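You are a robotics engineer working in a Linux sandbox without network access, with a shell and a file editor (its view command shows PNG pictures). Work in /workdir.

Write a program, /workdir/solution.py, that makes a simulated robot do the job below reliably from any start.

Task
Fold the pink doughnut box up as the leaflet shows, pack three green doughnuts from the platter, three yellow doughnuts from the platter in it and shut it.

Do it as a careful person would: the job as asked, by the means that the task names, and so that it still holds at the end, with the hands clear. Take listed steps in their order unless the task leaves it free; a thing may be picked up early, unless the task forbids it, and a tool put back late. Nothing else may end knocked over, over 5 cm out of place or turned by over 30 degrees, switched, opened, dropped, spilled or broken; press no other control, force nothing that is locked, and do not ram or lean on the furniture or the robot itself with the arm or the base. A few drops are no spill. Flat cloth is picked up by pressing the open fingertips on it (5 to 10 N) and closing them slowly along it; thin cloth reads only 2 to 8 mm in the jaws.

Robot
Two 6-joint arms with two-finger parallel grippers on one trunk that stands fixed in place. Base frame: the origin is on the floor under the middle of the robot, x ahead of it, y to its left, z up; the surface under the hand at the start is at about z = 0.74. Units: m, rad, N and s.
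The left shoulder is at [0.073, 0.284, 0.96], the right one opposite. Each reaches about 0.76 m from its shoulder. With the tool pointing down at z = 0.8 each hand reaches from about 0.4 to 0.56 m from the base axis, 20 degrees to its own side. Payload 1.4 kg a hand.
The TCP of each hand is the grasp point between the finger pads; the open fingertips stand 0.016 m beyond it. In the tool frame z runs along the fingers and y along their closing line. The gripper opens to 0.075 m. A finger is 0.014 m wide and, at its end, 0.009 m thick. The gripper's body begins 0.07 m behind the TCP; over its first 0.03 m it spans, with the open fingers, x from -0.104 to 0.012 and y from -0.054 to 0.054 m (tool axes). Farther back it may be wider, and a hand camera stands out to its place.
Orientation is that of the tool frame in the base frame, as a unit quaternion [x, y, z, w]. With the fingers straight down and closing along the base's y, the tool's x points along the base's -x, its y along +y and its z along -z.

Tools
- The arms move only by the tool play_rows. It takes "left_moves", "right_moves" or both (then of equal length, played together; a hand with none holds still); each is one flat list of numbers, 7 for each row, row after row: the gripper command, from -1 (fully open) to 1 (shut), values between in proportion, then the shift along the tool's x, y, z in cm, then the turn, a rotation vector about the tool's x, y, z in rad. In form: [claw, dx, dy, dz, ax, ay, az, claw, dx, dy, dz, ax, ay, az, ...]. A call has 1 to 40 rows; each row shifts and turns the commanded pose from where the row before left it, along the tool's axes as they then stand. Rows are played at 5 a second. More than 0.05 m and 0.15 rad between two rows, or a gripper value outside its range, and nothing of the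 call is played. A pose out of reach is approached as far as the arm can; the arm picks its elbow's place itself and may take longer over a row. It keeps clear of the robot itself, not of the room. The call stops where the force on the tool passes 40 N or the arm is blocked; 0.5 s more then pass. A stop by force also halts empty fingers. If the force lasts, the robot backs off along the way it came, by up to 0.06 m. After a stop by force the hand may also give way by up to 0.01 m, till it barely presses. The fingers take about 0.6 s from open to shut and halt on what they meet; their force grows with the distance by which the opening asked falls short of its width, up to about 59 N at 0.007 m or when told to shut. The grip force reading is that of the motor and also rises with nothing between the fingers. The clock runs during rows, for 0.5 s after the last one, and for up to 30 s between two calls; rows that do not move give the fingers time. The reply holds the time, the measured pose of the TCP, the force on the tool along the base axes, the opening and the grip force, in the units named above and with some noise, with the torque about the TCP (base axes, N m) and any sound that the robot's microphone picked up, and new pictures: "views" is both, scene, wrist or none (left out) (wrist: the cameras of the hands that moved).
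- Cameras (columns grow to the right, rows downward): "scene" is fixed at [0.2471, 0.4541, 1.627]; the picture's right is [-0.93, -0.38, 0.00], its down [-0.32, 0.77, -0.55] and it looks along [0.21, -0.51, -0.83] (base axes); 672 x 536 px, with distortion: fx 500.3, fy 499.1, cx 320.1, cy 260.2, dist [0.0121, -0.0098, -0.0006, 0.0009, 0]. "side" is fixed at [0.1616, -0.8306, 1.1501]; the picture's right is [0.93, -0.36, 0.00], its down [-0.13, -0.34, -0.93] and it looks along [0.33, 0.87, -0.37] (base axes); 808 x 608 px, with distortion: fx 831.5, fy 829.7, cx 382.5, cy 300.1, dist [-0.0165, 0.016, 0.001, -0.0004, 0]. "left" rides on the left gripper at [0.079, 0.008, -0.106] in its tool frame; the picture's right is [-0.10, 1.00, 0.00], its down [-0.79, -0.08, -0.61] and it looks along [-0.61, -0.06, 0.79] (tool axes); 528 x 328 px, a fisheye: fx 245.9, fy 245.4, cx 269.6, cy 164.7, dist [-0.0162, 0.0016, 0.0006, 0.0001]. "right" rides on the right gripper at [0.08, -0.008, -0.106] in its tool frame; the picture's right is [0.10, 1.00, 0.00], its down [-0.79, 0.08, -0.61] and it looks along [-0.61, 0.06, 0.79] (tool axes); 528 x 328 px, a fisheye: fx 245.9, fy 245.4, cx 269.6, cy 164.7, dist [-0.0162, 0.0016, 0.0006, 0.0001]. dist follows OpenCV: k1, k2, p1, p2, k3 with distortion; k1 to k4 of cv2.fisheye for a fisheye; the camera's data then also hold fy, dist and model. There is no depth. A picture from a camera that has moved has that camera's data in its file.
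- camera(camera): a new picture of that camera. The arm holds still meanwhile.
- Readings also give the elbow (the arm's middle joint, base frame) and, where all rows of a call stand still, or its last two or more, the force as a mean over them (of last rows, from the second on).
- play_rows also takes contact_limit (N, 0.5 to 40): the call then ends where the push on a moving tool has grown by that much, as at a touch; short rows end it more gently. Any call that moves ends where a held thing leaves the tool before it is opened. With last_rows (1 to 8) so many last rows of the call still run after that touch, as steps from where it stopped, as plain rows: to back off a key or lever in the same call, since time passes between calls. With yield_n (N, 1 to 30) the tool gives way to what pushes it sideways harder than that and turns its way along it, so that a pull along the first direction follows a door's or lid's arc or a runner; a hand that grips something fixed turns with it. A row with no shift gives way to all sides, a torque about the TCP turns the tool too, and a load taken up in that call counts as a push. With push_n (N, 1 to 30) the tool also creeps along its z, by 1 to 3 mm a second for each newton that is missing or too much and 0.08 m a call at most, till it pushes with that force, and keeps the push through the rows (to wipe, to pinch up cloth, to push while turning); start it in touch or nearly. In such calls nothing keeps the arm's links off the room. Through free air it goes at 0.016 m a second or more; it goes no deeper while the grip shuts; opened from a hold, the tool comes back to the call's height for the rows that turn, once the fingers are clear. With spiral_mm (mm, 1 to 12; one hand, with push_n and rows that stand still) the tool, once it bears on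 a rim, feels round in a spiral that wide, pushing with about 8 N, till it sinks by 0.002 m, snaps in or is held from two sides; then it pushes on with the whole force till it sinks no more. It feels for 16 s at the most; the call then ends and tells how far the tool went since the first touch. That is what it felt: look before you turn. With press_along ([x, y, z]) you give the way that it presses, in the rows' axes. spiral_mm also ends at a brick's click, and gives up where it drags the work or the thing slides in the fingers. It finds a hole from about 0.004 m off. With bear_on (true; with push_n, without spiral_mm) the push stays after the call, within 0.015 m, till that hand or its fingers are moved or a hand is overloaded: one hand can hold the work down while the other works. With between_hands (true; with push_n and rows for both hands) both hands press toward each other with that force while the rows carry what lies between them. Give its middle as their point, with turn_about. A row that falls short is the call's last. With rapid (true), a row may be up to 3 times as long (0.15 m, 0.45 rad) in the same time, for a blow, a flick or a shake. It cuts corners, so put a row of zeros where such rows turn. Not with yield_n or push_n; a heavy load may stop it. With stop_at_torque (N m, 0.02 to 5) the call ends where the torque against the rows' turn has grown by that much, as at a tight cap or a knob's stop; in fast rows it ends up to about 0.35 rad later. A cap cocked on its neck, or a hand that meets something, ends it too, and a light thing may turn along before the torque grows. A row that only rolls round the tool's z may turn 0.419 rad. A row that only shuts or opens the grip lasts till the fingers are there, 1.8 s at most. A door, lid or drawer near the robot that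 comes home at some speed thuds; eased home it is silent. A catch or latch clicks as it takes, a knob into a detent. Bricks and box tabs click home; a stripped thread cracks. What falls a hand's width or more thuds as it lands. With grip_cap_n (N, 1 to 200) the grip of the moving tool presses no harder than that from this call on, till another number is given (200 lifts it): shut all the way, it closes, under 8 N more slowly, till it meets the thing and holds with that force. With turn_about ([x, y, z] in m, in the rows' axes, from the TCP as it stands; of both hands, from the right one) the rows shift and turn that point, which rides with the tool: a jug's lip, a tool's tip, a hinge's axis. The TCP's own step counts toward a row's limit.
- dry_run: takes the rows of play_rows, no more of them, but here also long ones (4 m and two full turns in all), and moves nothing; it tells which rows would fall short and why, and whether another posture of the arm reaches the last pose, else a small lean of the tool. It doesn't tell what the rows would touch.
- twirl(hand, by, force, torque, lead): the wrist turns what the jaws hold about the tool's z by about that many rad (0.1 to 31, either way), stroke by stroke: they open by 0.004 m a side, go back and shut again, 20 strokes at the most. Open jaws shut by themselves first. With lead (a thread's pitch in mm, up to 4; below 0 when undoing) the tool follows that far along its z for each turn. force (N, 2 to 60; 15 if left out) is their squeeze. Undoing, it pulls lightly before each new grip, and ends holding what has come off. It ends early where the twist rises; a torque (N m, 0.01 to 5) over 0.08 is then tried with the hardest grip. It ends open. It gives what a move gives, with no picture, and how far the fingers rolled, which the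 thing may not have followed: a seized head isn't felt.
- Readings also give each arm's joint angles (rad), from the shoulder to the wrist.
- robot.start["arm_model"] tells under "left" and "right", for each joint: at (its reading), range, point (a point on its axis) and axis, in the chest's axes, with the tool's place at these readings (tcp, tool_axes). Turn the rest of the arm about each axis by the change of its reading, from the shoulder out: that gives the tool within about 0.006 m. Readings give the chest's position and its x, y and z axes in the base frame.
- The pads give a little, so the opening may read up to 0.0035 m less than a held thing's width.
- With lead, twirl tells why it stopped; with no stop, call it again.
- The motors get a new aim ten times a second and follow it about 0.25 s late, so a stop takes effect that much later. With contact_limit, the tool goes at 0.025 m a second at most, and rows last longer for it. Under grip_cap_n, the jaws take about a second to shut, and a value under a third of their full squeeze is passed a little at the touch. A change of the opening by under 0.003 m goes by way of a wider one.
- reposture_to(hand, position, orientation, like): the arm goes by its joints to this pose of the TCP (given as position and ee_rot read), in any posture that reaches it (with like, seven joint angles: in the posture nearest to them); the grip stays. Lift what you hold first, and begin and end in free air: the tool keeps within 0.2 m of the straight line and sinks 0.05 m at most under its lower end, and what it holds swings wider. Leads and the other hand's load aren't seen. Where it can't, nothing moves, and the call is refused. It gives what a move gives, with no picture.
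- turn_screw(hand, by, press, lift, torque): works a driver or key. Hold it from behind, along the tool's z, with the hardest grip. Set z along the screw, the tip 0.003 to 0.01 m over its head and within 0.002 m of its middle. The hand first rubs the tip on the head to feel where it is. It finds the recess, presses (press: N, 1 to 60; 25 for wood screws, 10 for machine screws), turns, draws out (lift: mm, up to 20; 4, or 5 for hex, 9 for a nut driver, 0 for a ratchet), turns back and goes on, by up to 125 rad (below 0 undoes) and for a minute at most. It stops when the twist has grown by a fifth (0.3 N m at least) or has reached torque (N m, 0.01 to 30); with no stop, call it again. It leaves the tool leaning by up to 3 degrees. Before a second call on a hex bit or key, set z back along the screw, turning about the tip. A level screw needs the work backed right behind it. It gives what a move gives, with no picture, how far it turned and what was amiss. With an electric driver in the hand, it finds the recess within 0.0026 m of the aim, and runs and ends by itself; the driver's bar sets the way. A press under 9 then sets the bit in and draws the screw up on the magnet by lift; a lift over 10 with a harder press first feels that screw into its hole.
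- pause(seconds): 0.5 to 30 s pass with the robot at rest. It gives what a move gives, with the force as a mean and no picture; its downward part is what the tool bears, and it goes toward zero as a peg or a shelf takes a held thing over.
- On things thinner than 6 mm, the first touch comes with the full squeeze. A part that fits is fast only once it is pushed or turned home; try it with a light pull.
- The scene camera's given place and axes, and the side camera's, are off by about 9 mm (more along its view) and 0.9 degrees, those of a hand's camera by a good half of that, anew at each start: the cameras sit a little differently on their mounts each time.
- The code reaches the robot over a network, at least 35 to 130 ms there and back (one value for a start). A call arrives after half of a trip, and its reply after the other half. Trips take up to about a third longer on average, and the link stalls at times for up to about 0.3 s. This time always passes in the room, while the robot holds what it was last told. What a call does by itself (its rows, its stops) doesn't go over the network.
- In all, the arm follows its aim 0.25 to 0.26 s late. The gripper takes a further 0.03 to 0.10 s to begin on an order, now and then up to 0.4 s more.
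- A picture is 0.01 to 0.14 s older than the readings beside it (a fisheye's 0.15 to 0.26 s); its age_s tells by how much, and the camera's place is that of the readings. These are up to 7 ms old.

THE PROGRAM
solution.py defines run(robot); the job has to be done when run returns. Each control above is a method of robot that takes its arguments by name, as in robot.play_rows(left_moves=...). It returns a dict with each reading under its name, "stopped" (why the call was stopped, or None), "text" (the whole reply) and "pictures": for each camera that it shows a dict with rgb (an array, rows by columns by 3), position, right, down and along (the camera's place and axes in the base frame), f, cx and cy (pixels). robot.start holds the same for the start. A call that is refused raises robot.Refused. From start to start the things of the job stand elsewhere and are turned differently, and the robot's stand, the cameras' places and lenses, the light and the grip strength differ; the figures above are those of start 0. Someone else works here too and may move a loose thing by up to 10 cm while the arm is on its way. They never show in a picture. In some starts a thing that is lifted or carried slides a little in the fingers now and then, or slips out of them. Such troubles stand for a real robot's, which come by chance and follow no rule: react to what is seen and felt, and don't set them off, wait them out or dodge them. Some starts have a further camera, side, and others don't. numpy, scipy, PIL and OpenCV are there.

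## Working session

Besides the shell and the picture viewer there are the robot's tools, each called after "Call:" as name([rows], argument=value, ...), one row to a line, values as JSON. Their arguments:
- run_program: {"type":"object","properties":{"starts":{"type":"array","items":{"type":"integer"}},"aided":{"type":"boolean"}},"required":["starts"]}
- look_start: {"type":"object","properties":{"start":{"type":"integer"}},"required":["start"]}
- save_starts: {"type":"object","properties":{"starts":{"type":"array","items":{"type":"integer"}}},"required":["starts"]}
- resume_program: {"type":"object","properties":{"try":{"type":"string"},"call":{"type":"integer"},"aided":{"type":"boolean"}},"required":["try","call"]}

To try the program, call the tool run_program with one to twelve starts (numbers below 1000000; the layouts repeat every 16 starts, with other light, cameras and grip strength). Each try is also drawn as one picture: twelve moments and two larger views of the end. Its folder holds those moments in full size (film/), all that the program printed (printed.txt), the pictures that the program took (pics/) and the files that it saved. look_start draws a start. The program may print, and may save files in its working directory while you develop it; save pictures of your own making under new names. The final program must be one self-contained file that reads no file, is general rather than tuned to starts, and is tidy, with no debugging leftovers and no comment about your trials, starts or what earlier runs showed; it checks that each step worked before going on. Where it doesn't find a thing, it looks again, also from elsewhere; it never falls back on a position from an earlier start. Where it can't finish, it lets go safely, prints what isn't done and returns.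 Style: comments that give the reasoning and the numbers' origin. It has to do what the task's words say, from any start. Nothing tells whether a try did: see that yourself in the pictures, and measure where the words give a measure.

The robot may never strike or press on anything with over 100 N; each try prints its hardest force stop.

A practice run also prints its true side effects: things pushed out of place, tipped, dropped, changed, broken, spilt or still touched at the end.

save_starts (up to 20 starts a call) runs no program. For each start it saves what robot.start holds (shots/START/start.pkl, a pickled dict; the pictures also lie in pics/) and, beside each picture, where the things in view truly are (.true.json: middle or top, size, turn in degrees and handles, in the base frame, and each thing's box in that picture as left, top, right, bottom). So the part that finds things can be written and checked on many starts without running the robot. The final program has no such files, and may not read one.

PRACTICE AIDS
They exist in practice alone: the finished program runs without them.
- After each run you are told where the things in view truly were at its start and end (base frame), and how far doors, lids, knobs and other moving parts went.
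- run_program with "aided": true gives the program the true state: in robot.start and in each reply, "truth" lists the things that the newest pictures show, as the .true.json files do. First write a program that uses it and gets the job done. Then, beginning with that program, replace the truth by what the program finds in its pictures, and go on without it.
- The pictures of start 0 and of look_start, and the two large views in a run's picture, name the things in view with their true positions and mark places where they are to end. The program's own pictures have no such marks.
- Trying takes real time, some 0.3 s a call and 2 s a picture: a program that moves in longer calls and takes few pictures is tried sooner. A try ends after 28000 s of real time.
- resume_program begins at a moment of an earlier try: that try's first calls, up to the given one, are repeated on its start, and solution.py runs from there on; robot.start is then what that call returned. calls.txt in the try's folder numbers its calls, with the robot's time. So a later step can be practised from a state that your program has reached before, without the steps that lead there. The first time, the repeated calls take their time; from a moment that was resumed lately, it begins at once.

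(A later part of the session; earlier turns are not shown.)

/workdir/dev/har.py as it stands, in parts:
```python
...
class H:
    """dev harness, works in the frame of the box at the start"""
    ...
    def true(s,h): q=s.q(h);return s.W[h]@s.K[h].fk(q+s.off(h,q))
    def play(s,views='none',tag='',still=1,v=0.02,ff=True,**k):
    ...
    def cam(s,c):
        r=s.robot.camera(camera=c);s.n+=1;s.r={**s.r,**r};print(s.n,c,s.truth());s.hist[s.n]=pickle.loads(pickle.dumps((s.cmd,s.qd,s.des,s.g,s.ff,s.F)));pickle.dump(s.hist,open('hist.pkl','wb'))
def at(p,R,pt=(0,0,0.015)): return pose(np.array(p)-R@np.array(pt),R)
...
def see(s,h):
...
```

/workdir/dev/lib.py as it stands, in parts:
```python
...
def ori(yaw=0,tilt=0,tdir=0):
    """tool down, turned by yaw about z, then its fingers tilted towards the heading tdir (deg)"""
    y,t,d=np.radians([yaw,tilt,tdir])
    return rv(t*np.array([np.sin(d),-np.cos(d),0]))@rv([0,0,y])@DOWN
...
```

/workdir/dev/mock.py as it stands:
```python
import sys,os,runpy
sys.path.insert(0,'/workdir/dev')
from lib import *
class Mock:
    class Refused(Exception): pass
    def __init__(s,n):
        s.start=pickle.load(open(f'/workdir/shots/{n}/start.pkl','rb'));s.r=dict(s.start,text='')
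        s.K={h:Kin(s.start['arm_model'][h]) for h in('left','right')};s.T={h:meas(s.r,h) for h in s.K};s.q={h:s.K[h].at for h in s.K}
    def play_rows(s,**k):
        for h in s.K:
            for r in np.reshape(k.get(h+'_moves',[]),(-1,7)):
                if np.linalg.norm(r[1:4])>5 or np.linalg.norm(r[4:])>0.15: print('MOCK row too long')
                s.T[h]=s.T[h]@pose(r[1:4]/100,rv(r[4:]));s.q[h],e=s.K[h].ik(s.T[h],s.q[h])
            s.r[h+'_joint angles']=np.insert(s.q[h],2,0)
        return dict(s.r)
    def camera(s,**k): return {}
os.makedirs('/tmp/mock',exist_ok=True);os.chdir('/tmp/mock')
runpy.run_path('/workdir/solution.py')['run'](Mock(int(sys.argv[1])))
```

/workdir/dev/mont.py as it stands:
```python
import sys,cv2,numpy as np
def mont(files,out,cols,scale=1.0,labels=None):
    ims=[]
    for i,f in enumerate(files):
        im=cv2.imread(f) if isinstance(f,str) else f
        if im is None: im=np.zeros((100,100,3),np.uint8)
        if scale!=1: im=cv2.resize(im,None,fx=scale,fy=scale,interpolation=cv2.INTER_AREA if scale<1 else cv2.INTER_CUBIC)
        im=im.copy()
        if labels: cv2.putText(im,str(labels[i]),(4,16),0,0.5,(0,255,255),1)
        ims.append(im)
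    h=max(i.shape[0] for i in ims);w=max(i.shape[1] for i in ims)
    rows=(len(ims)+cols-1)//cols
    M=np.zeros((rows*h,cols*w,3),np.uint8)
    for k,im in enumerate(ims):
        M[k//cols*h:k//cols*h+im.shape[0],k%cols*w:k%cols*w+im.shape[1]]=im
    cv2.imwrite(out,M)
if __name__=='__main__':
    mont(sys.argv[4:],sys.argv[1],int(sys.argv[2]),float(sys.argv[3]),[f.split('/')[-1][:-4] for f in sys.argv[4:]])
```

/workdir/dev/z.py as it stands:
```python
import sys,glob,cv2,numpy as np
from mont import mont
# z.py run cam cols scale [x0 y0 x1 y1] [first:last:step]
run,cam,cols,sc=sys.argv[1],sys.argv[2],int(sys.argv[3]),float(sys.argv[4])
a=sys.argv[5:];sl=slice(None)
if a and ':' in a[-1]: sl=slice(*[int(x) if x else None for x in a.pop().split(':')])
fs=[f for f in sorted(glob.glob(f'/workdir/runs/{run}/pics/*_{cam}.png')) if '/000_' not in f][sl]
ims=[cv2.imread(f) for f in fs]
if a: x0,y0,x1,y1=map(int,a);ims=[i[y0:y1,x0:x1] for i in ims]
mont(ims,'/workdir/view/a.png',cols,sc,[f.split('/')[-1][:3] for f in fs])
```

Call:
run_program(starts=[0], aided=true)

```text
start 0: the program ran to its end; ended at 23 s after 12 calls; force stops 0; side effects: box is still touched; picture: runs/020_start0/film.png
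truly, at the start (base frame, m): pink doughnut box middle [0.498, 0.026, 0.741], turned -1.0 degrees; green doughnut middle [0.426, -0.252, 0.755], turned 73.0 degrees; pink doughnut box inside top [0.498, 0.027, 0.743], turned -1.0 degrees; green doughnut middle [0.478, -0.349, 0.755], turned -74.0 degrees; green doughnut middle [0.576, -0.296, 0.755], turned -3.0 degrees; yellow doughnut middle [0.553, -0.371, 0.755], turned 68.0 degrees; yellow doughnut middle [0.501, -0.274, 0.755], turned -145.0 degrees; yellow doughnut middle [0.404, -0.326, 0.755], turned 144.0 degrees; pink doughnut box left front ear middle [0.363, -0.08, 0.741], turned to -0.0 degrees (shut 90.0, open 0.0); pink doughnut box left side middle [0.364, 0.027, 0.741], turned to 0.0 degrees (shut 90.0, open 0.0); pink doughnut box left back ear middle [0.365, 0.133, 0.741], turned to 0.0 degrees (shut 90.0, open 0.0); pink doughnut box front wall middle [0.497, -0.081, 0.741], turned to -0.0 degrees (shut 90.0, open 0.0); pink doughnut box wall top middle [0.496, -0.108, 0.741], turned to -0.0 degrees (shut 90.0, open 0.0); pink doughnut box inner wall middle [0.496, -0.136, 0.741], turned to -0.0 degrees (shut 90.0, open 0.0); platter middle [0.49, -0.311, 0.746], turned -107.0 degrees; pink doughnut box back wall middle [0.499, 0.132, 0.741], turned to -0.0 degrees (shut 90.0, open 0.0)
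truly, at the end (base frame, m): pink doughnut box middle [0.498, 0.026, 0.741], turned -1.0 degrees; green doughnut middle [0.426, -0.252, 0.755], turned 73.0 degrees; pink doughnut box inside top [0.498, 0.028, 0.743], turned -1.0 degrees; green doughnut middle [0.478, -0.349, 0.755], turned -74.0 degrees; green doughnut middle [0.576, -0.296, 0.755], turned -3.0 degrees; yellow doughnut middle [0.553, -0.371, 0.755], turned 68.0 degrees; yellow doughnut middle [0.501, -0.274, 0.755], turned -145.0 degrees; yellow doughnut middle [0.404, -0.326, 0.755], turned 144.0 degrees; pink doughnut box front wall middle [0.497, -0.08, 0.741], turned to 0.0 degrees (shut 90.0, open 0.0); pink doughnut box left side middle [0.365, 0.028, 0.741], turned to 0.0 degrees (shut 90.0, open 0.0); pink doughnut box wall top middle [0.496, -0.108, 0.742], turned to -0.0 degrees (shut 90.0, open 0.0); pink doughnut box inner wall middle [0.496, -0.136, 0.742], turned to -0.0 degrees (shut 90.0, open 0.0); pink doughnut box left back ear middle [0.366, 0.133, 0.742], turned to -0.0 degrees (shut 90.0, open 0.0); pink doughnut box right front ear middle [0.63, -0.083, 0.741], turned to 0.0 degrees (shut 90.0, open 0.0); pink doughnut box back wall middle [0.5, 0.132, 0.741], turned to -0.0 degrees (shut 90.0, open 0.0); pink doughnut box right side middle [0.632, 0.024, 0.741], turned to 0.0 degrees (shut 90.0, open 0.0)
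truly, parts that move: pink doughnut box left front ear turns from 90 (shut) to 0 (open) degrees: -0 at the start, -0 to -0 on the way, 0 at the end; pink doughnut box left side turns from 90 (shut) to 0 (open) degrees: 0 at the start, 0 to 0 on the way, 0 at the end; pink doughnut box left back ear turns from 90 (shut) to 0 (open) degrees: 0 at the start, 0 to 0 on the way, -0 at the end; pink doughnut box front wall turns from 90 (shut) to 0 (open) degrees: -0 at the start, -0 to -0 on the way, 0 at the end; pink doughnut box wall top turns from 90 (shut) to 0 (open) degrees: -0 at the start, -0 to -0 on the way, -0 at the end; pink doughnut box inner wall turns from 90 (shut) to 0 (open) degrees: -0 at the start, -0 to -0 on the way, -0 at the end; pink doughnut box back wall turns from 90 (shut) to 0 (open) degrees: -0 at the start, -0 to -0 on the way, -0 at the end; pink doughnut box right front ear turns from 90 (shut) to 0 (open) degrees: -0 at the start, -0 to -0 on the way, 0 at the end
1 pre l tip[-141, 41, 101] e[-1, 1, -1] r[0, 0, 0] F[-0.4, -0.0, -0.9] w50.3 g0 r tip[20, -59, 100] e[0, 1, 0] r[0, 0, 0] F[-0.2, -0.9, 0.9] w0.0 g46  
2 press l tip[-139, 43, 12] e[-1, 3, -2] r[1, 0, 0] F[-0.4, -0.4, 2.5] w50.3 g0 r tip[14, -62, 3] e[-6, -2, -4] r[-1, 1, 0] F[-0.2, -1.1, 10.3] w0.0 g45  
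3 down l tip[-140, 43, 4] e[-2, 3, 1] r[0, 0, 0] F[-0.7, -0.6, 4.9] w50.3 g0  
4 in l tip[-131, 41, 4] e[2, 1, 1] r[0, -1, 0] F[-2.9, -0.4, 2.6] w50.5 g1  box[0, 0, 1] y-1 t0 
   see 63 0.11 cam [[-158.2, 42.4, 2.2], [-107.9, 42.1, 6.7]] kin [[-155.9, 41.3, 1.8], [-105.6, 41.3, 6.6]]
5 up0.004 l tip[-117, 36, 10] e[16, -4, 4] r[-1, -3, 0] F[-0.9, 0.1, -2.6] w50.2 g0  box[0, 0, 1] y-1 t0 
6 up0.007 l tip[-114, 35, 20] e[20, -5, 8] r[-1, -5, 0] F[0.3, 0.3, -2.2] w50.2 g0  box[0, 0, 1] y-1 t0 
7 up0.009 l tip[-117, 35, 29] e[18, -5, 11] r[-1, -4, 0] F[0.6, 0.3, -2.3] w50.2 g0  box[0, 0, 1] y-1 t0 
8 up0.01 l tip[-122, 35, 36] e[15, -5, 13] r[-1, -4, 1] F[0.5, 0.2, -1.7] w50.2 g0  box[0, 0, 1] y-1 t0 
9 in-0.152 l tip[-114, 33, 35] e[17, -7, 13] r[-1, -4, 1] F[-2.0, -0.1, 2.9] w50.2 g0  box[0, 0, 1] y-1 t0 
10 in-0.145 l tip[-106, 35, 35] e[18, -5, 14] r[-1, -4, 1] F[-1.0, -0.1, 1.6] w50.2 g0  box[0, 0, 1] y-1 t0 
11 in-0.135 l tip[-96, 35, 35] e[18, -5, 13] r[-1, -4, 1] F[-1.0, -0.1, 1.5] w50.2 g0  box[0, 0, 1] y-1 t0 
12 side  box[0, 0, 1] y-1 t0
```

```bash
cd /workdir; cat > solution.py <<'E'
import sys,os; sys.path.insert(0,'/workdir/dev')
from har import *
def run(robot):
    s=H(robot,0);Y=0.06;N=14
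    def L(a,w,z,g,F,xi=-0.088,u=1):
        pt=(0,w/2,0.015);R=ori(-90,a,180)
        lift=max(0,0.008*np.sin(np.radians(a)))
        return (at([xi,Y,z+lift],R,pt),g,F,(0,u*(w/2+0.004),0.015))
    s.play(left=[L(-3,0.075,0.08,-1,(0,0,0))],tag='pre')
    s.play(left=[L(-3,0.075,0.015,-1,(0,0,0))],tag='low')
    s.play(left=[L(-2.5,0.075,0.0035,-1,(0,0,-N),u=0.6)],tag='press',v=0.005,views='wrist');see(s,'left')
    s.g['left']=1
    s.play(left=[L(-2.5,0.068,0.0035,1,(0,0,-N),u=0.7)]*4,tag='pinch',grip_cap_n=6,views='wrist');see(s,'left')
    w=s.r['left_grip_width'];xi,Y,_,_=s.true('left')@[0,w/2,0.015,1]
    for a in (-1,1,3,5,7,10,13,17,22):
        w=s.r['left_grip_width']
        if w<0.035: break
        s.play(left=[L(a,w,0.0035,1,(0,0,-N),xi)],tag=f'roll{a}',v=0.002,views='wrist')
E
python3 dev/mock.py 0 2>&1 | grep -c unreach
```

```text
0
```

Call:
run_program(starts=[0], aided=true)

```text
start 0: the program ran to its end; ended at 19 s after 10 calls; force stops 0; side effects: box is still touched; picture: runs/021_start0/film.png
truly, at the start (base frame, m): pink doughnut box middle [0.498, 0.026, 0.741], turned -1.0 degrees; green doughnut middle [0.426, -0.252, 0.755], turned 73.0 degrees; pink doughnut box inside top [0.498, 0.027, 0.743], turned -1.0 degrees; green doughnut middle [0.478, -0.349, 0.755], turned -74.0 degrees; green doughnut middle [0.576, -0.296, 0.755], turned -3.0 degrees; yellow doughnut middle [0.553, -0.371, 0.755], turned 68.0 degrees; yellow doughnut middle [0.501, -0.274, 0.755], turned -145.0 degrees; yellow doughnut middle [0.404, -0.326, 0.755], turned 144.0 degrees; pink doughnut box left front ear middle [0.363, -0.08, 0.741], turned to -0.0 degrees (shut 90.0, open 0.0); pink doughnut box left side middle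 [0.364, 0.027, 0.741], turned to 0.0 degrees (shut 90.0, open 0.0); pink doughnut box left back ear middle [0.365, 0.133, 0.741], turned to 0.0 degrees (shut 90.0, open 0.0); pink doughnut box front wall middle [0.497, -0.081, 0.741], turned to -0.0 degrees (shut 90.0, open 0.0); pink doughnut box wall top middle [0.496, -0.108, 0.741], turned to -0.0 degrees (shut 90.0, open 0.0); pink doughnut box inner wall middle [0.496, -0.136, 0.741], turned to -0.0 degrees (shut 90.0, open 0.0); platter middle [0.49, -0.311, 0.746], turned -107.0 degrees; pink doughnut box back wall middle [0.499, 0.132, 0.741], turned to -0.0 degrees (shut 90.0, open 0.0)
truly, at the end (base frame, m): pink doughnut box middle [0.488, 0.024, 0.741], turned -1.0 degrees; green doughnut middle [0.426, -0.252, 0.755], turned 73.0 degrees; pink doughnut box inside top [0.488, 0.026, 0.743], turned -1.0 degrees; green doughnut middle [0.478, -0.349, 0.755], turned -74.0 degrees; green doughnut middle [0.576, -0.296, 0.755], turned -3.0 degrees; yellow doughnut middle [0.553, -0.371, 0.755], turned 68.0 degrees; yellow doughnut middle [0.501, -0.274, 0.755], turned -145.0 degrees; yellow doughnut middle [0.404, -0.326, 0.755], turned 144.0 degrees; pink doughnut box left back ear middle [0.356, 0.132, 0.742], turned to 0.1 degrees (shut 90.0, open 0.0); pink doughnut box left side middle [0.354, 0.026, 0.742], turned to 0.6 degrees (shut 90.0, open 0.0); pink doughnut box back wall middle [0.489, 0.13, 0.742], turned to 0.1 degrees (shut 90.0, open 0.0); pink doughnut box left lid wing middle [0.367, 0.236, 0.742], turned to 0.0 degrees (shut 90.0, open 0.0); pink doughnut box left front ear middle [0.353, -0.082, 0.742], turned to -0.0 degrees (shut 90.0, open 0.0); pink doughnut box lid middle [0.491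, 0.231, 0.742], turned to -0.1 degrees (shut 90.0, open 0.0); pink doughnut box front wall middle [0.486, -0.082, 0.742], turned to 0.1 degrees (shut 90.0, open 0.0); pink doughnut box wall top middle [0.486, -0.11, 0.742], turned to -0.0 degrees (shut 90.0, open 0.0)
truly, parts that move: pink doughnut box left front ear turns from 90 (shut) to 0 (open) degrees: -0 at the start, -0 to -0 on the way, -0 at the end; pink doughnut box left side turns from 90 (shut) to 0 (open) degrees: 0 at the start, 0 to 7.8 on the way, 0.6 at the end; pink doughnut box left back ear turns from 90 (shut) to 0 (open) degrees: 0 at the start, 0 to 0.1 on the way, 0.1 at the end; pink doughnut box front wall turns from 90 (shut) to 0 (open) degrees: -0 at the start, -0 to 0.1 on the way, 0.1 at the end; pink doughnut box wall top turns from 90 (shut) to 0 (open) degrees: -0 at the start, -0 to -0 on the way, -0 at the end; pink doughnut box inner wall turns from 90 (shut) to 0 (open) degrees: -0 at the start, -0 to -0 on the way, -0 at the end; pink doughnut box back wall turns from 90 (shut) to 0 (open) degrees: -0 at the start, -0 to 0.1 on the way, 0.1 at the end; pink doughnut box left lid wing turns from 90 (shut) to 0 (open) degrees: 0 at the start, 0 to 0 on the way, 0 at the end
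1 pre l tip[-127, 61, 76] e[-1, 1, -2] r[0, 0, 0] F[-0.3, -0.8, 2.6] w75.0 g0  
2 low l tip[-127, 63, 12] e[-1, 3, -1] r[0, 0, 0] F[-0.2, -0.7, 2.2] w75.0 g0  
3 press l tip[-132, 63, 2] e[-7, 3, 0] r[0, 1, 0] F[1.0, -0.2, 17.7] w74.9 g0  box[0, 0, 1] y-1 t0 
   see 79 0.18 cam [[-171.0, 63.1, -0.7], [-96.2, 62.8, 1.5]] kin [[-169.9, 63.6, 1.1], [-95.0, 63.3, 2.5]]
4 pinch l tip[-128, 64, 2] e[-6, 4, 0] r[1, 1, 0] F[1.3, 0.1, 17.0] w61.4 g9  box[-2, -1, 1] y-1 t0 
   see 78 0.13 cam [[-159.0, 63.1, -0.9], [-97.7, 62.7, 0.9]] kin [[-158.2, 64.1, 1.9], [-96.9, 64.1, 3.0]]
5 roll-1 l tip[-128, 64, 2] e[-1, 0, -1] r[0, 0, 0] F[2.6, 0.1, 15.1] w60.6 g6  box[-2, -1, 1] y-1 t0 
6 roll1 l tip[-128, 64, 3] e[-1, 0, -1] r[0, 0, 0] F[2.5, -0.1, 16.4] w61.0 g5  box[-2, -1, 1] y-1 t0 ls=2.8 
7 roll3 l tip[-128, 64, 4] e[-1, 0, -1] r[0, 0, 0] F[2.5, -0.1, 15.9] w60.2 g4  box[-2, -1, 1] y-1 t0 ls=5.6 
8 roll5 l tip[-128, 63, 6] e[-1, -1, -1] r[1, 0, 0] F[2.6, -0.0, 16.1] w60.3 g5  box[-2, -1, 1] y-1 t0 ls=7.8 
9 roll7 l tip[-121, 63, 6] e[5, -1, -3] r[0, -1, 0] F[2.8, 0.3, 14.6] w40.6 g0  box[-4, -1, 1] y-1 t0 ls=0.6 
10 roll10 l tip[-108, 61, 4] e[9, -3, -4] r[-1, -2, -1] F[2.5, 0.2, 13.7] w0.6 g0  box[-10, -2, 1] y-1 t0 ls=0.6
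```

```bash
cd /workdir; cat > solution.py <<'E'
import sys,os; sys.path.insert(0,'/workdir/dev')
from har import *
def run(robot):
    s=H(robot,0)
    Rr=ori(70,45,75);Y=0.04;pt=(0,0.006,0.015)
    L=lambda x,z,t,F:(at([x,Y,z],ori(-90,t,0),pt),1,F,pt)
    s.play(left=[L(-0.165,0.1,5,(0,0,0))],right=[(at([0.02,-0.06,0.10],Rr),1)],tag='pre')
    s.play(right=[(at([0.02,-0.06,0.007],Rr),1),(at([0.02,-0.06,0.007],Rr),1,(0,0,-14))],left=[L(-0.165,0.012,5,(0,0,0))],tag='press')
    s.play(left=[L(-0.165,0.001,5,(0,0,-1))],tag='down',v=0.004)
    s.play(left=[L(-0.158,0.001,5,(3,0,-1)),L(-0.158,0.001,5,(7,0,-1))],tag='in',v=0.002,views='wrist')
    for a in (3,6,9,12,16,20,25,32,40):
        c,n=np.cos(np.radians(a)),np.sin(np.radians(a))
        s.play(left=[L(-0.109-0.049*c,0.049*n+0.001,5,(7*c,0,-7*n+min(2,a/5)))],tag=f'up{a}',v=0.002,views='wrist')
        if s.true('left')[0,3]>-0.14: break
E
python3 dev/mock.py 0 2>&1 | grep -c unreach
```

```text
0
```

Call:
run_program(starts=[0], aided=true)

```text
start 0: the program ran to its end; ended at 21 s after 11 calls; force stops 0; side effects: box is still touched; picture: runs/022_start0/film.png
truly, at the start (base frame, m): pink doughnut box middle [0.498, 0.026, 0.741], turned -1.0 degrees; green doughnut middle [0.426, -0.252, 0.755], turned 73.0 degrees; pink doughnut box inside top [0.498, 0.027, 0.743], turned -1.0 degrees; green doughnut middle [0.478, -0.349, 0.755], turned -74.0 degrees; green doughnut middle [0.576, -0.296, 0.755], turned -3.0 degrees; yellow doughnut middle [0.553, -0.371, 0.755], turned 68.0 degrees; yellow doughnut middle [0.501, -0.274, 0.755], turned -145.0 degrees; yellow doughnut middle [0.404, -0.326, 0.755], turned 144.0 degrees; pink doughnut box left front ear middle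 [0.363, -0.08, 0.741], turned to -0.0 degrees (shut 90.0, open 0.0); pink doughnut box left side middle [0.364, 0.027, 0.741], turned to 0.0 degrees (shut 90.0, open 0.0); pink doughnut box left back ear middle [0.365, 0.133, 0.741], turned to 0.0 degrees (shut 90.0, open 0.0); pink doughnut box front wall middle [0.497, -0.081, 0.741], turned to -0.0 degrees (shut 90.0, open 0.0); pink doughnut box wall top middle [0.496, -0.108, 0.741], turned to -0.0 degrees (shut 90.0, open 0.0); pink doughnut box inner wall middle [0.496, -0.136, 0.741], turned to -0.0 degrees (shut 90.0, open 0.0); platter middle [0.49, -0.311, 0.746], turned -107.0 degrees; pink doughnut box back wall middle [0.499, 0.132, 0.741], turned to -0.0 degrees (shut 90.0, open 0.0)
truly, at the end (base frame, m): pink doughnut box middle [0.506, 0.026, 0.741], turned -3.0 degrees; green doughnut middle [0.426, -0.252, 0.755], turned 73.0 degrees; pink doughnut box inside top [0.506, 0.027, 0.743], turned -3.0 degrees; green doughnut middle [0.478, -0.349, 0.755], turned -74.0 degrees; green doughnut middle [0.576, -0.296, 0.755], turned -3.0 degrees; yellow doughnut middle [0.553, -0.371, 0.755], turned 68.0 degrees; yellow doughnut middle [0.501, -0.274, 0.755], turned -145.0 degrees; yellow doughnut middle [0.404, -0.326, 0.755], turned 144.0 degrees; pink doughnut box front wall middle [0.5, -0.08, 0.742], turned to 0.7 degrees (shut 90.0, open 0.0); pink doughnut box left side middle [0.373, 0.033, 0.741], turned to 0.0 degrees (shut 90.0, open 0.0); pink doughnut box wall top middle [0.499, -0.108, 0.742], turned to -0.0 degrees (shut 90.0, open 0.0); pink doughnut box inner wall middle [0.497, -0.135, 0.742], turned to -0.0 degrees (shut 90.0, open 0.0); pink doughnut box left back ear middle [0.379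, 0.139, 0.742], turned to 0.0 degrees (shut 90.0, open 0.0); pink doughnut box right front ear middle [0.634, -0.089, 0.742], turned to 0.6 degrees (shut 90.0, open 0.0); pink doughnut box left front ear middle [0.367, -0.074, 0.742], turned to 0.0 degrees (shut 90.0, open 0.0); pink doughnut box right side middle [0.64, 0.018, 0.742], turned to 0.0 degrees (shut 90.0, open 0.0)
truly, parts that move: pink doughnut box left front ear turns from 90 (shut) to 0 (open) degrees: -0 at the start, -0 to -0 on the way, 0 at the end; pink doughnut box left side turns from 90 (shut) to 0 (open) degrees: 0 at the start, 0 to 10.4 on the way, 0 at the end; pink doughnut box left back ear turns from 90 (shut) to 0 (open) degrees: 0 at the start, 0 to 0 on the way, 0 at the end; pink doughnut box front wall turns from 90 (shut) to 0 (open) degrees: -0 at the start, -0 to 0.7 on the way, 0.7 at the end; pink doughnut box wall top turns from 90 (shut) to 0 (open) degrees: -0 at the start, -0 to -0 on the way, -0 at the end; pink doughnut box inner wall turns from 90 (shut) to 0 (open) degrees: -0 at the start, -0 to -0 on the way, -0 at the end; pink doughnut box back wall turns from 90 (shut) to 0 (open) degrees: -0 at the start, -0 to -0 on the way, -0 at the end; pink doughnut box right front ear turns from 90 (shut) to 0 (open) degrees: -0 at the start, -0 to 0.6 on the way, 0.6 at the end
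1 pre l tip[-172, 41, 99] e[-1, 1, 0] r[0, 0, 0] F[-0.5, 0.1, -0.1] w0.2 g45 r tip[20, -58, 100] e[0, 2, 0] r[0, 0, 0] F[-0.4, -0.8, 0.5] w0.0 g46  
2 press l tip[-173, 43, 10] e[-2, 3, -2] r[0, 0, 0] F[-0.3, -0.7, 2.4] w0.2 g45 r tip[12, -63, 2] e[-8, -3, -5] r[-1, 1, 0] F[-0.2, -1.1, 14.3] w0.0 g45  
3 down l tip[-173, 43, 2] e[-2, 3, 1] r[0, 0, 0] F[-0.6, -0.7, 5.1] w0.2 g46  
4 in l tip[-155, 45, 2] e[9, 5, 2] r[1, -2, 0] F[-5.6, 0.4, 2.0] w0.2 g45  box[6, 0, 1] y-3 t0 
5 up3 l tip[-154, 45, 4] e[10, 5, 1] r[1, -2, 0] F[-5.4, 1.2, -1.7] w0.2 g45  box[6, 0, 1] y-3 t0 ls=2.1 
6 up6 l tip[-154, 45, 6] e[10, 5, 0] r[1, -2, 0] F[-5.2, 1.5, -3.6] w0.2 g45  box[7, 0, 1] y-3 t0 ls=4.5 
7 up9 l tip[-153, 45, 8] e[10, 5, 0] r[1, -2, 0] F[-5.0, 1.6, -4.3] w0.2 g45  box[7, 0, 2] y-3 t0 ls=6.9 
8 up12 l tip[-153, 45, 10] e[10, 5, -1] r[1, -2, 0] F[-4.8, 1.5, -4.3] w0.2 g46  box[7, 0, 2] y-3 t0 ls=8.5 
9 up16 l tip[-152, 46, 12] e[10, 6, -2] r[1, -2, 0] F[-4.4, 1.6, -4.9] w0.2 g45  box[8, 0, 2] y-3 t0 ls=10.0 
10 up20 l tip[-152, 46, 13] e[9, 6, -4] r[1, -2, 0] F[-4.0, 1.5, -5.0] w0.2 g45  box[8, 0, 2] y-3 t1 fw=0.7 ls=10.4 rfe=0.6 
11 up25 l tip[-118, 29, 34] e[42, -11, 13] r[-2, -9, 0] F[-0.3, 0.1, -1.6] w0.2 g45  box[8, 0, 1] y-3 t0 fw=0.7 rfe=0.6
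```

```bash
cd /workdir; cat > solution.py <<'E'
import sys,os; sys.path.insert(0,'/workdir/dev')
from har import *
def run(robot):
    s=H(robot,0,('021_start0',5));N=22
    def L(a,w,z,g,F,xi=-0.088,u=1):
        pt=(0,w/2,0.015);R=ori(-90,a,180)
        lift=max(0,0.008*np.sin(np.radians(a)))
        return (at([xi,Y,z+lift],R,pt),g,F,(0,u*(w/2+0.004),0.015))
    w=s.r['left_grip_width'];xi,Y,_,_=s.true('left')@[0,w/2,0.015,1]
    s.play(left=[L(-1,w,0.0035,1,(0,0,-N),xi)],tag='N')
    s.play(left=[L(-1,w,0.0035,1,(0,0,-N),xi)]*3,tag='cap',grip_cap_n=12)
    for a in (2,5,8,11,14,18,22):
        w=s.r['left_grip_width']
        if w<0.035: break
        f=min(a*0.4,6)
        s.play(left=[L(a,w,0.0035,1,(0,0,-N+f),xi,(N+f)/(N-f))],tag=f'roll{a}',v=0.002,views='wrist')
E
python3 dev/mock.py 0 2>&1 | grep -c unreach
```

```text
0
```

Call:
resume_program(try="021_start0", call=5, aided=true)

```text
start 0: the program ran to its end; ended at 23 s after 8 calls; force stops 0; side effects: box is still touched; picture: runs/023_start0/film.png
truly, at the start (base frame, m): pink doughnut box middle [0.498, 0.026, 0.741], turned -1.0 degrees; green doughnut middle [0.426, -0.252, 0.755], turned 73.0 degrees; pink doughnut box inside top [0.498, 0.027, 0.743], turned -1.0 degrees; green doughnut middle [0.478, -0.349, 0.755], turned -74.0 degrees; green doughnut middle [0.576, -0.296, 0.755], turned -3.0 degrees; yellow doughnut middle [0.553, -0.371, 0.755], turned 68.0 degrees; yellow doughnut middle [0.501, -0.274, 0.755], turned -145.0 degrees; yellow doughnut middle [0.404, -0.326, 0.755], turned 144.0 degrees; pink doughnut box left front ear middle [0.363, -0.08, 0.741], turned to -0.0 degrees (shut 90.0, open 0.0); pink doughnut box left side middle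 [0.364, 0.027, 0.741], turned to 0.0 degrees (shut 90.0, open 0.0); pink doughnut box left back ear middle [0.365, 0.133, 0.741], turned to 0.0 degrees (shut 90.0, open 0.0); pink doughnut box front wall middle [0.497, -0.081, 0.741], turned to -0.0 degrees (shut 90.0, open 0.0); pink doughnut box wall top middle [0.496, -0.108, 0.741], turned to -0.0 degrees (shut 90.0, open 0.0); pink doughnut box inner wall middle [0.496, -0.136, 0.741], turned to -0.0 degrees (shut 90.0, open 0.0); platter middle [0.49, -0.311, 0.746], turned -107.0 degrees; pink doughnut box back wall middle [0.499, 0.132, 0.741], turned to -0.0 degrees (shut 90.0, open 0.0)
truly, at the end (base frame, m): pink doughnut box middle [0.488, 0.024, 0.741], turned -1.0 degrees; green doughnut middle [0.426, -0.252, 0.755], turned 73.0 degrees; pink doughnut box inside top [0.488, 0.026, 0.743], turned -1.0 degrees; green doughnut middle [0.478, -0.349, 0.755], turned -74.0 degrees; green doughnut middle [0.576, -0.296, 0.755], turned -3.0 degrees; yellow doughnut middle [0.553, -0.371, 0.755], turned 68.0 degrees; yellow doughnut middle [0.501, -0.274, 0.755], turned -145.0 degrees; yellow doughnut middle [0.404, -0.326, 0.755], turned 144.0 degrees; pink doughnut box left back ear middle [0.357, 0.132, 0.742], turned to 0.1 degrees (shut 90.0, open 0.0); pink doughnut box left side middle [0.355, 0.026, 0.742], turned to 0.8 degrees (shut 90.0, open 0.0); pink doughnut box back wall middle [0.49, 0.13, 0.741], turned to 0.1 degrees (shut 90.0, open 0.0); pink doughnut box left lid wing middle [0.369, 0.237, 0.742], turned to 0.0 degrees (shut 90.0, open 0.0); pink doughnut box left front ear middle [0.353, -0.081, 0.742], turned to -0.0 degrees (shut 90.0, open 0.0); pink doughnut box lid middle [0.492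, 0.231, 0.742], turned to -0.1 degrees (shut 90.0, open 0.0); pink doughnut box front wall middle [0.486, -0.082, 0.742], turned to 0.0 degrees (shut 90.0, open 0.0); pink doughnut box wall top middle [0.486, -0.11, 0.742], turned to -0.0 degrees (shut 90.0, open 0.0)
truly, parts that move: pink doughnut box left front ear turns from 90 (shut) to 0 (open) degrees: -0 at the start, -0 to -0 on the way, -0 at the end; pink doughnut box left side turns from 90 (shut) to 0 (open) degrees: 0 at the start, 0 to 15.8 on the way, 0.8 at the end; pink doughnut box left back ear turns from 90 (shut) to 0 (open) degrees: 0 at the start, 0 to 0.1 on the way, 0.1 at the end; pink doughnut box front wall turns from 90 (shut) to 0 (open) degrees: -0 at the start, -0 to 0.1 on the way, 0 at the end; pink doughnut box wall top turns from 90 (shut) to 0 (open) degrees: -0 at the start, -0 to -0 on the way, -0 at the end; pink doughnut box inner wall turns from 90 (shut) to 0 (open) degrees: -0 at the start, -0 to -0 on the way, -0 at the end; pink doughnut box back wall turns from 90 (shut) to 0 (open) degrees: -0 at the start, -0 to 0.2 on the way, 0.1 at the end; pink doughnut box left lid wing turns from 90 (shut) to 0 (open) degrees: 0 at the start, 0 to 0 on the way, 0 at the end
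6 N l tip[-129, 66, 1] e[-1, 0, -2] r[0, 0, 0] F[3.4, 0.5, 21.9] w60.7 g6  
7 cap l tip[-130, 65, 2] e[-1, 0, -1] r[0, 0, 0] F[3.4, 0.3, 22.2] w57.8 g12  
8 roll2 l tip[-130, 65, 3] e[-3, -1, -1] r[0, 0, 0] F[3.6, -0.1, 23.8] w57.1 g11  box[-1, -1, 1] y-1 t0 ls=4.6 
9 roll5 l tip[-129, 64, 6] e[-2, -1, -1] r[0, 0, 0] F[3.7, -0.1, 22.1] w57.1 g10  box[-1, -1, 1] y-1 t0 ls=8.4 
10 roll8 l tip[-128, 64, 7] e[-2, -1, -1] r[0, 0, 0] F[3.8, 0.1, 20.5] w56.8 g9  box[-1, -1, 1] y-1 t0 ls=12.2 
11 roll11 l tip[-128, 64, 9] e[-2, -2, -1] r[0, 0, 0] F[3.9, 0.1, 18.7] w56.6 g7  box[-1, -1, 1] y-1 t0 ls=15.8 
12 roll14 l tip[-122, 63, 9] e[4, -2, -3] r[-1, 0, 0] F[4.0, 0.3, 16.5] w36.4 g0  box[-3, -1, 1] y-1 t0 ls=0.8 
13 roll18 l tip[-108, 61, 5] e[7, -4, -7] r[-1, -1, -1] F[2.9, 0.1, 14.7] w0.0 g42  box[-10, -2, 1] y-1 t0 ls=0.8
```

```bash
cd /workdir; cat runs/023_start0/calls.txt | cut -c1-100; cat > solution.py <<'E'
import sys,os; sys.path.insert(0,'/workdir/dev')
from har import *
def run(robot):
    s=H(robot,0,('023_start0',10));N=26
    def L(a,w,z,g,F,xi=-0.088,u=1):
        pt=(0,w/2,0.015);R=ori(-90,a,180)
        lift=max(0,0.008*np.sin(np.radians(a)))
        return (at([xi,Y,z+lift],R,pt),g,F,(0,u*(w/2+0.004),0.015))
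    w=s.r['left_grip_width'];xi,Y,_,_=s.true('left')@[0,w/2,0.015,1]
    for i,a in enumerate((8,11,14,17,20,24,28)):
        w=s.r['left_grip_width']
        if w<0.035: break
        f=min(a*0.4,7)
        s.play(left=[L(a,w,0.0035,1,(0,0,-N+f),xi,(N+f)/(N-f))],tag=f'roll{a}',v=0.002,views='wrist',grip_cap_n=15+i%2)
E
python3 dev/mock.py 0 2>&1 | grep -c unreach
```

```text
1 3.8 s play_rows
2 5.4 s play_rows
3 7.2 s play_rows
4 9.1 s play_rows
5 11.0 s play_rows
6 12.4 s play_rows
7 13.8 s play_rows
8 15.2 s play_rows
9 16.6 s play_rows
10 18.0 s play_rows
11 19.4 s play_rows
12 20.8 s play_rows
13 23.0 s play_rows
0
```

Call:
resume_program(try="023_start0", call=10, aided=true)

```text
start 0: the program ran to its end; ended at 24 s after 4 calls; force stops 0; side effects: box is still touched; picture: runs/024_start0/film.png
truly, at the start (base frame, m): pink doughnut box middle [0.498, 0.026, 0.741], turned -1.0 degrees; green doughnut middle [0.426, -0.252, 0.755], turned 73.0 degrees; pink doughnut box inside top [0.498, 0.027, 0.743], turned -1.0 degrees; green doughnut middle [0.478, -0.349, 0.755], turned -74.0 degrees; green doughnut middle [0.576, -0.296, 0.755], turned -3.0 degrees; yellow doughnut middle [0.553, -0.371, 0.755], turned 68.0 degrees; yellow doughnut middle [0.501, -0.274, 0.755], turned -145.0 degrees; yellow doughnut middle [0.404, -0.326, 0.755], turned 144.0 degrees; pink doughnut box left front ear middle [0.363, -0.08, 0.741], turned to -0.0 degrees (shut 90.0, open 0.0); pink doughnut box left side middle [0.364, 0.027, 0.741], turned to 0.0 degrees (shut 90.0, open 0.0); pink doughnut box left back ear middle [0.365, 0.133, 0.741], turned to 0.0 degrees (shut 90.0, open 0.0); pink doughnut box front wall middle [0.497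, -0.081, 0.741], turned to -0.0 degrees (shut 90.0, open 0.0); pink doughnut box wall top middle [0.496, -0.108, 0.741], turned to -0.0 degrees (shut 90.0, open 0.0); pink doughnut box inner wall middle [0.496, -0.136, 0.741], turned to -0.0 degrees (shut 90.0, open 0.0); platter middle [0.49, -0.311, 0.746], turned -107.0 degrees; pink doughnut box back wall middle [0.499, 0.132, 0.741], turned to -0.0 degrees (shut 90.0, open 0.0)
truly, at the end (base frame, m): pink doughnut box middle [0.494, 0.025, 0.741], turned -1.0 degrees; green doughnut middle [0.426, -0.252, 0.755], turned 73.0 degrees; pink doughnut box inside top [0.494, 0.026, 0.743], turned -1.0 degrees; green doughnut middle [0.478, -0.349, 0.755], turned -74.0 degrees; green doughnut middle [0.576, -0.296, 0.755], turned -3.0 degrees; yellow doughnut middle [0.553, -0.371, 0.755], turned 68.0 degrees; yellow doughnut middle [0.501, -0.274, 0.755], turned -145.0 degrees; yellow doughnut middle [0.404, -0.326, 0.755], turned 144.0 degrees; pink doughnut box left back ear middle [0.362, 0.132, 0.742], turned to 0.1 degrees (shut 90.0, open 0.0); pink doughnut box left side middle [0.361, 0.027, 0.742], turned to 0.6 degrees (shut 90.0, open 0.0); pink doughnut box back wall middle [0.496, 0.131, 0.741], turned to 0.1 degrees (shut 90.0, open 0.0); pink doughnut box left lid wing middle [0.374, 0.237, 0.741], turned to 0.0 degrees (shut 90.0, open 0.0); pink doughnut box left front ear middle [0.359, -0.081, 0.742], turned to -0.0 degrees (shut 90.0, open 0.0); pink doughnut box lid middle [0.497, 0.232, 0.742], turned to -0.1 degrees (shut 90.0, open 0.0); pink doughnut box front wall middle [0.493, -0.082, 0.742], turned to 0.1 degrees (shut 90.0, open 0.0); pink doughnut box wall top middle [0.492, -0.11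, 0.742], turned to -0.0 degrees (shut 90.0, open 0.0)
truly, parts that move: pink doughnut box left front ear turns from 90 (shut) to 0 (open) degrees: -0 at the start, -0 to -0 on the way, -0 at the end; pink doughnut box left side turns from 90 (shut) to 0 (open) degrees: 0 at the start, 0 to 15.2 on the way, 0.6 at the end; pink doughnut box left back ear turns from 90 (shut) to 0 (open) degrees: 0 at the start, 0 to 0.1 on the way, 0.1 at the end; pink doughnut box front wall turns from 90 (shut) to 0 (open) degrees: -0 at the start, -0 to 0.1 on the way, 0.1 at the end; pink doughnut box wall top turns from 90 (shut) to 0 (open) degrees: -0 at the start, -0 to -0 on the way, -0 at the end; pink doughnut box inner wall turns from 90 (shut) to 0 (open) degrees: -0 at the start, -0 to -0 on the way, -0 at the end; pink doughnut box back wall turns from 90 (shut) to 0 (open) degrees: -0 at the start, -0 to 0.2 on the way, 0.1 at the end; pink doughnut box left lid wing turns from 90 (shut) to 0 (open) degrees: 0 at the start, 0 to 0 on the way, 0 at the end
11 roll8 l tip[-129, 63, 7] e[-1, -1, -1] r[0, 0, 0] F[4.4, 0.5, 23.8] w56.9 g9  box[-1, -1, 1] y-1 t0 ls=11.6 
12 roll11 l tip[-128, 64, 9] e[0, 0, -2] r[0, 0, 0] F[4.6, 0.4, 22.7] w56.4 g14  box[-1, -1, 1] y-1 t0 ls=15.2 
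13 roll14 l tip[-121, 63, 8] e[7, -1, -4] r[0, -1, -1] F[4.8, 0.7, 20.2] w39.1 g0  box[-2, -1, 1] y-1 t0 ls=0.6 
14 roll17 l tip[-105, 62, 5] e[14, -2, -6] r[-1, -3, -1] F[4.1, 0.8, 18.1] w4.5 g0  box[-3, -1, 1] y-1 t0 ls=0.6
```

```bash
cd /workdir
cat > solution.py <<'E'
import sys,os; sys.path.insert(0,'/workdir/dev')
from har import *
def end(a):
    t1=a;t2=0.8*min(a,20);t3=0.2*min(a,20);t=np.radians(np.cumsum([t1,t2,t3]));l=np.array([.05,.152,.0425])
    return np.array([0.081+l@np.cos(t),l@np.sin(t)])
def run(robot):
    s=H(robot,0)
    Rr=ori(70,45,75);X=-0.02;pt=(0,-0.007,0.015)
    L=lambda y,z,F:(at([X,y,z],ori(0),pt),1,F,pt)
    s.play(left=[L(0.335,0.1,(0,0,0))],right=[(at([0.0,-0.02,0.10],Rr),1)],tag='pre')
    s.play(right=[(at([0.0,-0.02,0.007],Rr),1),(at([0.0,-0.02,0.007],Rr),1,(0,0,-14))],left=[L(0.335,0.012,(0,0,0))],tag='press')
    s.play(left=[L(0.335,0.0,(0,0,-1))],tag='down',v=0.004)
    s.play(left=[L(0.3255,0.0,(0,-4,-1))],tag='in',v=0.002)
    p=0
    for a in (3,8,14,20,26,34,44,56):
        P=[]
        for b in np.linspace(p,a,4)[1:]:
            e=end(b);d=e-[0.081,0];d/=np.linalg.norm(d);F=-3.5*d+min(b/10,2)*np.array([-d[1],d[0]]);P.append(L(*e,(0,*F)))
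        p=a
        s.play(left=P,tag=f'up{a}',v=0.008,views='scene')
    s.cam('side')
    s.play(left=[L(e[0]+0.01,e[1]+0.04,(0,0,0)),L(0.35,0.28,(0,0,0))],tag='off',views='scene')
E
python3 dev/mock.py 0 2>&1 | grep -c unreach
```

```text
27
```

Call:
run_program(starts=[0], aided=true)

```text
start 0: the program ran to its end; ended at 33 s after 14 calls; force stops 0; side effects: box is still touched; picture: runs/025_start0/film.png
truly, at the start (base frame, m): pink doughnut box middle [0.498, 0.026, 0.741], turned -1.0 degrees; green doughnut middle [0.426, -0.252, 0.755], turned 73.0 degrees; pink doughnut box inside top [0.498, 0.027, 0.743], turned -1.0 degrees; green doughnut middle [0.478, -0.349, 0.755], turned -74.0 degrees; green doughnut middle [0.576, -0.296, 0.755], turned -3.0 degrees; yellow doughnut middle [0.553, -0.371, 0.755], turned 68.0 degrees; yellow doughnut middle [0.501, -0.274, 0.755], turned -145.0 degrees; yellow doughnut middle [0.404, -0.326, 0.755], turned 144.0 degrees; pink doughnut box left front ear middle [0.363, -0.08, 0.741], turned to -0.0 degrees (shut 90.0, open 0.0); pink doughnut box left side middle [0.364, 0.027, 0.741], turned to 0.0 degrees (shut 90.0, open 0.0); pink doughnut box left back ear middle [0.365, 0.133, 0.741], turned to 0.0 degrees (shut 90.0, open 0.0); pink doughnut box front wall middle [0.497, -0.081, 0.741], turned to -0.0 degrees (shut 90.0, open 0.0); pink doughnut box wall top middle [0.496, -0.108, 0.741], turned to -0.0 degrees (shut 90.0, open 0.0); pink doughnut box inner wall middle [0.496, -0.136, 0.741], turned to -0.0 degrees (shut 90.0, open 0.0); platter middle [0.49, -0.311, 0.746], turned -107.0 degrees; pink doughnut box back wall middle [0.499, 0.132, 0.741], turned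 to -0.0 degrees (shut 90.0, open 0.0)
truly, at the end (base frame, m): pink doughnut box middle [0.498, 0.026, 0.741], turned -1.0 degrees; green doughnut middle [0.426, -0.252, 0.755], turned 73.0 degrees; pink doughnut box inside top [0.498, 0.027, 0.743], turned -1.0 degrees; green doughnut middle [0.478, -0.349, 0.755], turned -74.0 degrees; green doughnut middle [0.576, -0.296, 0.755], turned -3.0 degrees; yellow doughnut middle [0.553, -0.371, 0.755], turned 68.0 degrees; yellow doughnut middle [0.501, -0.274, 0.755], turned -145.0 degrees; yellow doughnut middle [0.404, -0.326, 0.755], turned 144.0 degrees; pink doughnut box front wall middle [0.497, -0.081, 0.742], turned to 0.1 degrees (shut 90.0, open 0.0); pink doughnut box wall top middle [0.496, -0.108, 0.742], turned to -0.0 degrees (shut 90.0, open 0.0); pink doughnut box inner wall middle [0.496, -0.136, 0.742], turned to -0.0 degrees (shut 90.0, open 0.0); pink doughnut box left side middle [0.364, 0.027, 0.741], turned to 0.0 degrees (shut 90.0, open 0.0); pink doughnut box back wall middle [0.499, 0.132, 0.741], turned to 0.0 degrees (shut 90.0, open 0.0); pink doughnut box right side middle [0.631, 0.024, 0.741], turned to 0.0 degrees (shut 90.0, open 0.0); pink doughnut box left front ear middle [0.363, -0.08, 0.742], turned to 0.1 degrees (shut 90.0, open 0.0); pink doughnut box right front ear middle [0.63, -0.083, 0.742], turned to 0.1 degrees (shut 90.0, open 0.0)
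truly, parts that move: pink doughnut box left front ear turns from 90 (shut) to 0 (open) degrees: -0 at the start, -0 to 0.1 on the way, 0.1 at the end; pink doughnut box left side turns from 90 (shut) to 0 (open) degrees: 0 at the start, 0 to 0 on the way, 0 at the end; pink doughnut box left back ear turns from 90 (shut) to 0 (open) degrees: 0 at the start, 0 to 0 on the way, 0 at the end; pink doughnut box front wall turns from 90 (shut) to 0 (open) degrees: -0 at the start, -0 to 0.1 on the way, 0.1 at the end; pink doughnut box wall top turns from 90 (shut) to 0 (open) degrees: -0 at the start, -0 to -0 on the way, -0 at the end; pink doughnut box inner wall turns from 90 (shut) to 0 (open) degrees: -0 at the start, -0 to -0 on the way, -0 at the end; pink doughnut box back wall turns from 90 (shut) to 0 (open) degrees: -0 at the start, -0 to 14.9 on the way, 0 at the end; pink doughnut box lid flap turns from 90 (shut) to 0 (open) degrees: 0 at the start, 0 to 2.6 on the way, 2.6 at the end
0, 0.5, -1.4] w0.2 g46  box[0, 0, 1] y-1 t0 
  TXT left hand out of reach, approached as far as the arm can: row 5 (row 5: joint 4 at its end (1 is at the shoulder); short by 0.006 m and 0.0 rad)
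10 up34 l tip[-23, 240, 164] e[-3, -12, -15] r[-3, 1, 0] F[-0.3, 0.7, -2.0] w0.2 g45  box[0, 0, 1] y-1 t0 
unreach left up44 0.01 [0.0355 0.9367 0.6346 1.6008 1.523  0.075 ]
unreach left up44 0.02 [0.0467 0.9519 0.5856 1.6006 1.523  0.0862]
unreach left up44 0.033 [0.0584 0.9729 0.5247 1.6005 1.523  0.098 ]
unreach left up44 0.052 [0.0701 1.0103 0.4264 1.6003 1.523  0.1097]
unreach left up44 0.074 [0.0823 1.1045 0.2067 1.6001 1.523  0.1219]
unreach left up44 0.06 [0.0945 1.1048 0.2003 1.5995 1.523  0.1341]
11 up44 l tip[47, 198, 186] e[67, -21, -19] r[-5, -15, 0] F[5.6, -0.5, -2.7] w0.2 g45  box[0, 0, 1] y-1 t0 
unreach left up56 0.118 [0.1046 0.975  0.4136 1.5995 1.523  0.1442]
unreach left up56 0.041 [0.1147 1.0555 0.2903 1.5998 1.523  0.1543]
unreach left up56 0.12 [0.1248 0.9684 0.4142 1.5997 1.523  0.1644]
unreach left up56 0.12 [0.1353 0.9654 0.4142 1.5998 1.523  0.1749]
unreach left up56 0.121 [0.1457 0.9619 0.4142 1.5998 1.523  0.1853]
unreach left up56 0.121 [0.156  0.9583 0.4142 1.5998 1.523  0.1956]
unreach left up56 0.121 [0.1667 0.9549 0.4142 1.5922 1.523  0.2063]
unreach left up56 0.121 [0.1773 0.9512 0.4142 1.5783 1.523  0.217 ]
unreach left up56 0.121 [0.1879 0.9476 0.4142 1.566  1.523  0.2276]
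12 up56 l tip[19, 154, 209] e[39, -19, -18] r[-5, -14, 0] F[4.3, -0.9, -3.8] w0.2 g45  box[0, 0, 1] y-1 t0 
13 side  box[0, 0, 1] y-1 t0
unreach left off 0.125 [0.1811 0.9203 0.4142 1.5385 1.523  0.2208]
unreach left off 0.129 [0.1744 0.8937 0.4142 1.5192 1.523  0.2141]
unreach left off 0.132 [0.1676 0.8678 0.4142 1.5048 1.5229 0.2073]
unreach left off 0.135 [0.1279 0.862  0.4142 1.5088 1.523  0.1676]
unreach left off 0.137 [0.0878 0.857  0.4142 1.5117 1.523  0.1274]
unreach left off 0.138 [0.0473 0.8527 0.4142 1.513  1.523  0.0869]
unreach left off 0.139 [0.0067 0.8493 0.4142 1.5126 1.523  0.0463]
unreach left off 0.139 [-0.0339  0.8468  0.4142  1.5107  1.523   0.0056]
unreach left off 0.139 [-0.0745  0.8451  0.4142  1.5074  1.5231 -0.035 ]
unreach left off 0.138 [-0.1148  0.8443  0.4142  1.503   1.5231 -0.0754]
unreach left off 0.136 [-0.1548  0.8445  0.4142  1.4977  1.5231 -0.1155]
unreach left off 0.134 [-0.1943  0.8455  0.4142  1.4918  1.5231 -0.155 ]
14 off l tip[35, 378, 273] e[55, 21, -7] r[5, -25, 1] F[4.6, 1.1, -2.8] w0.2 g45  box[0, 0, 1] y-1 t0
```

```bash
cd /workdir; grep -v unreach runs/025_start0/printed.txt | sed -n 3,11p | cut -c1-170; cd dev; python3 z.py 025_start0 scene 4 1 100 200 460 536 0:8:1
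```

```text
3 down l tip[-22, 344, 2] e[-2, 2, 2] r[0, 0, 0] F[0.5, -0.1, 4.4] w0.2 g46  
4 in l tip[-21, 329, 3] e[-1, -3, 3] r[0, 0, 0] F[0.1, 3.6, 2.0] w0.2 g45  
5 up3 l tip[-21, 329, 21] e[-1, -3, 0] r[0, 0, 0] F[-0.4, 2.9, -2.8] w0.2 g45  box[0, 0, 1] y-1 t0 lid=2.4 bw=2.3 
6 up8 l tip[-21, 324, 56] e[-1, -2, -1] r[0, 0, 0] F[-0.3, 3.1, -3.0] w0.2 g45  box[0, 0, 1] y-1 t0 lid=6.9 bw=6.9 
7 up14 l tip[-21, 310, 96] e[-1, -2, 0] r[0, 0, 0] F[-0.4, 3.2, -2.8] w0.2 g45  box[0, 0, 1] y-1 t0 lf=1.9 lid=12.6 bw=12.4 
8 up20 l tip[-21, 287, 135] e[-1, -3, 1] r[0, 0, 0] F[-0.2, 3.4, -2.3] w0.2 g45  box[0, 0, 1] y-1 t0 lf=2.6 lid=22.5 bw=14.9 
9 up26 l tip[-21, 255, 154] e[-1, -21, 0] r[-3, 0, 0] F[0.0, 0.5, -1.4] w0.2 g46  box[0, 0, 1] y-1 t0 
  TXT left hand out of reach, approached as far as the arm can: row 5 (row 5: joint 4 at its end (1 is at the shoulder); short by 0.006 m and 0.0 rad)
10 up34 l tip[-23, 240, 164] e[-3, -12, -15] r[-3, 1, 0] F[-0.3, 0.7, -2.0] w0.2 g45  box[0, 0, 1] y-1 t0 
```

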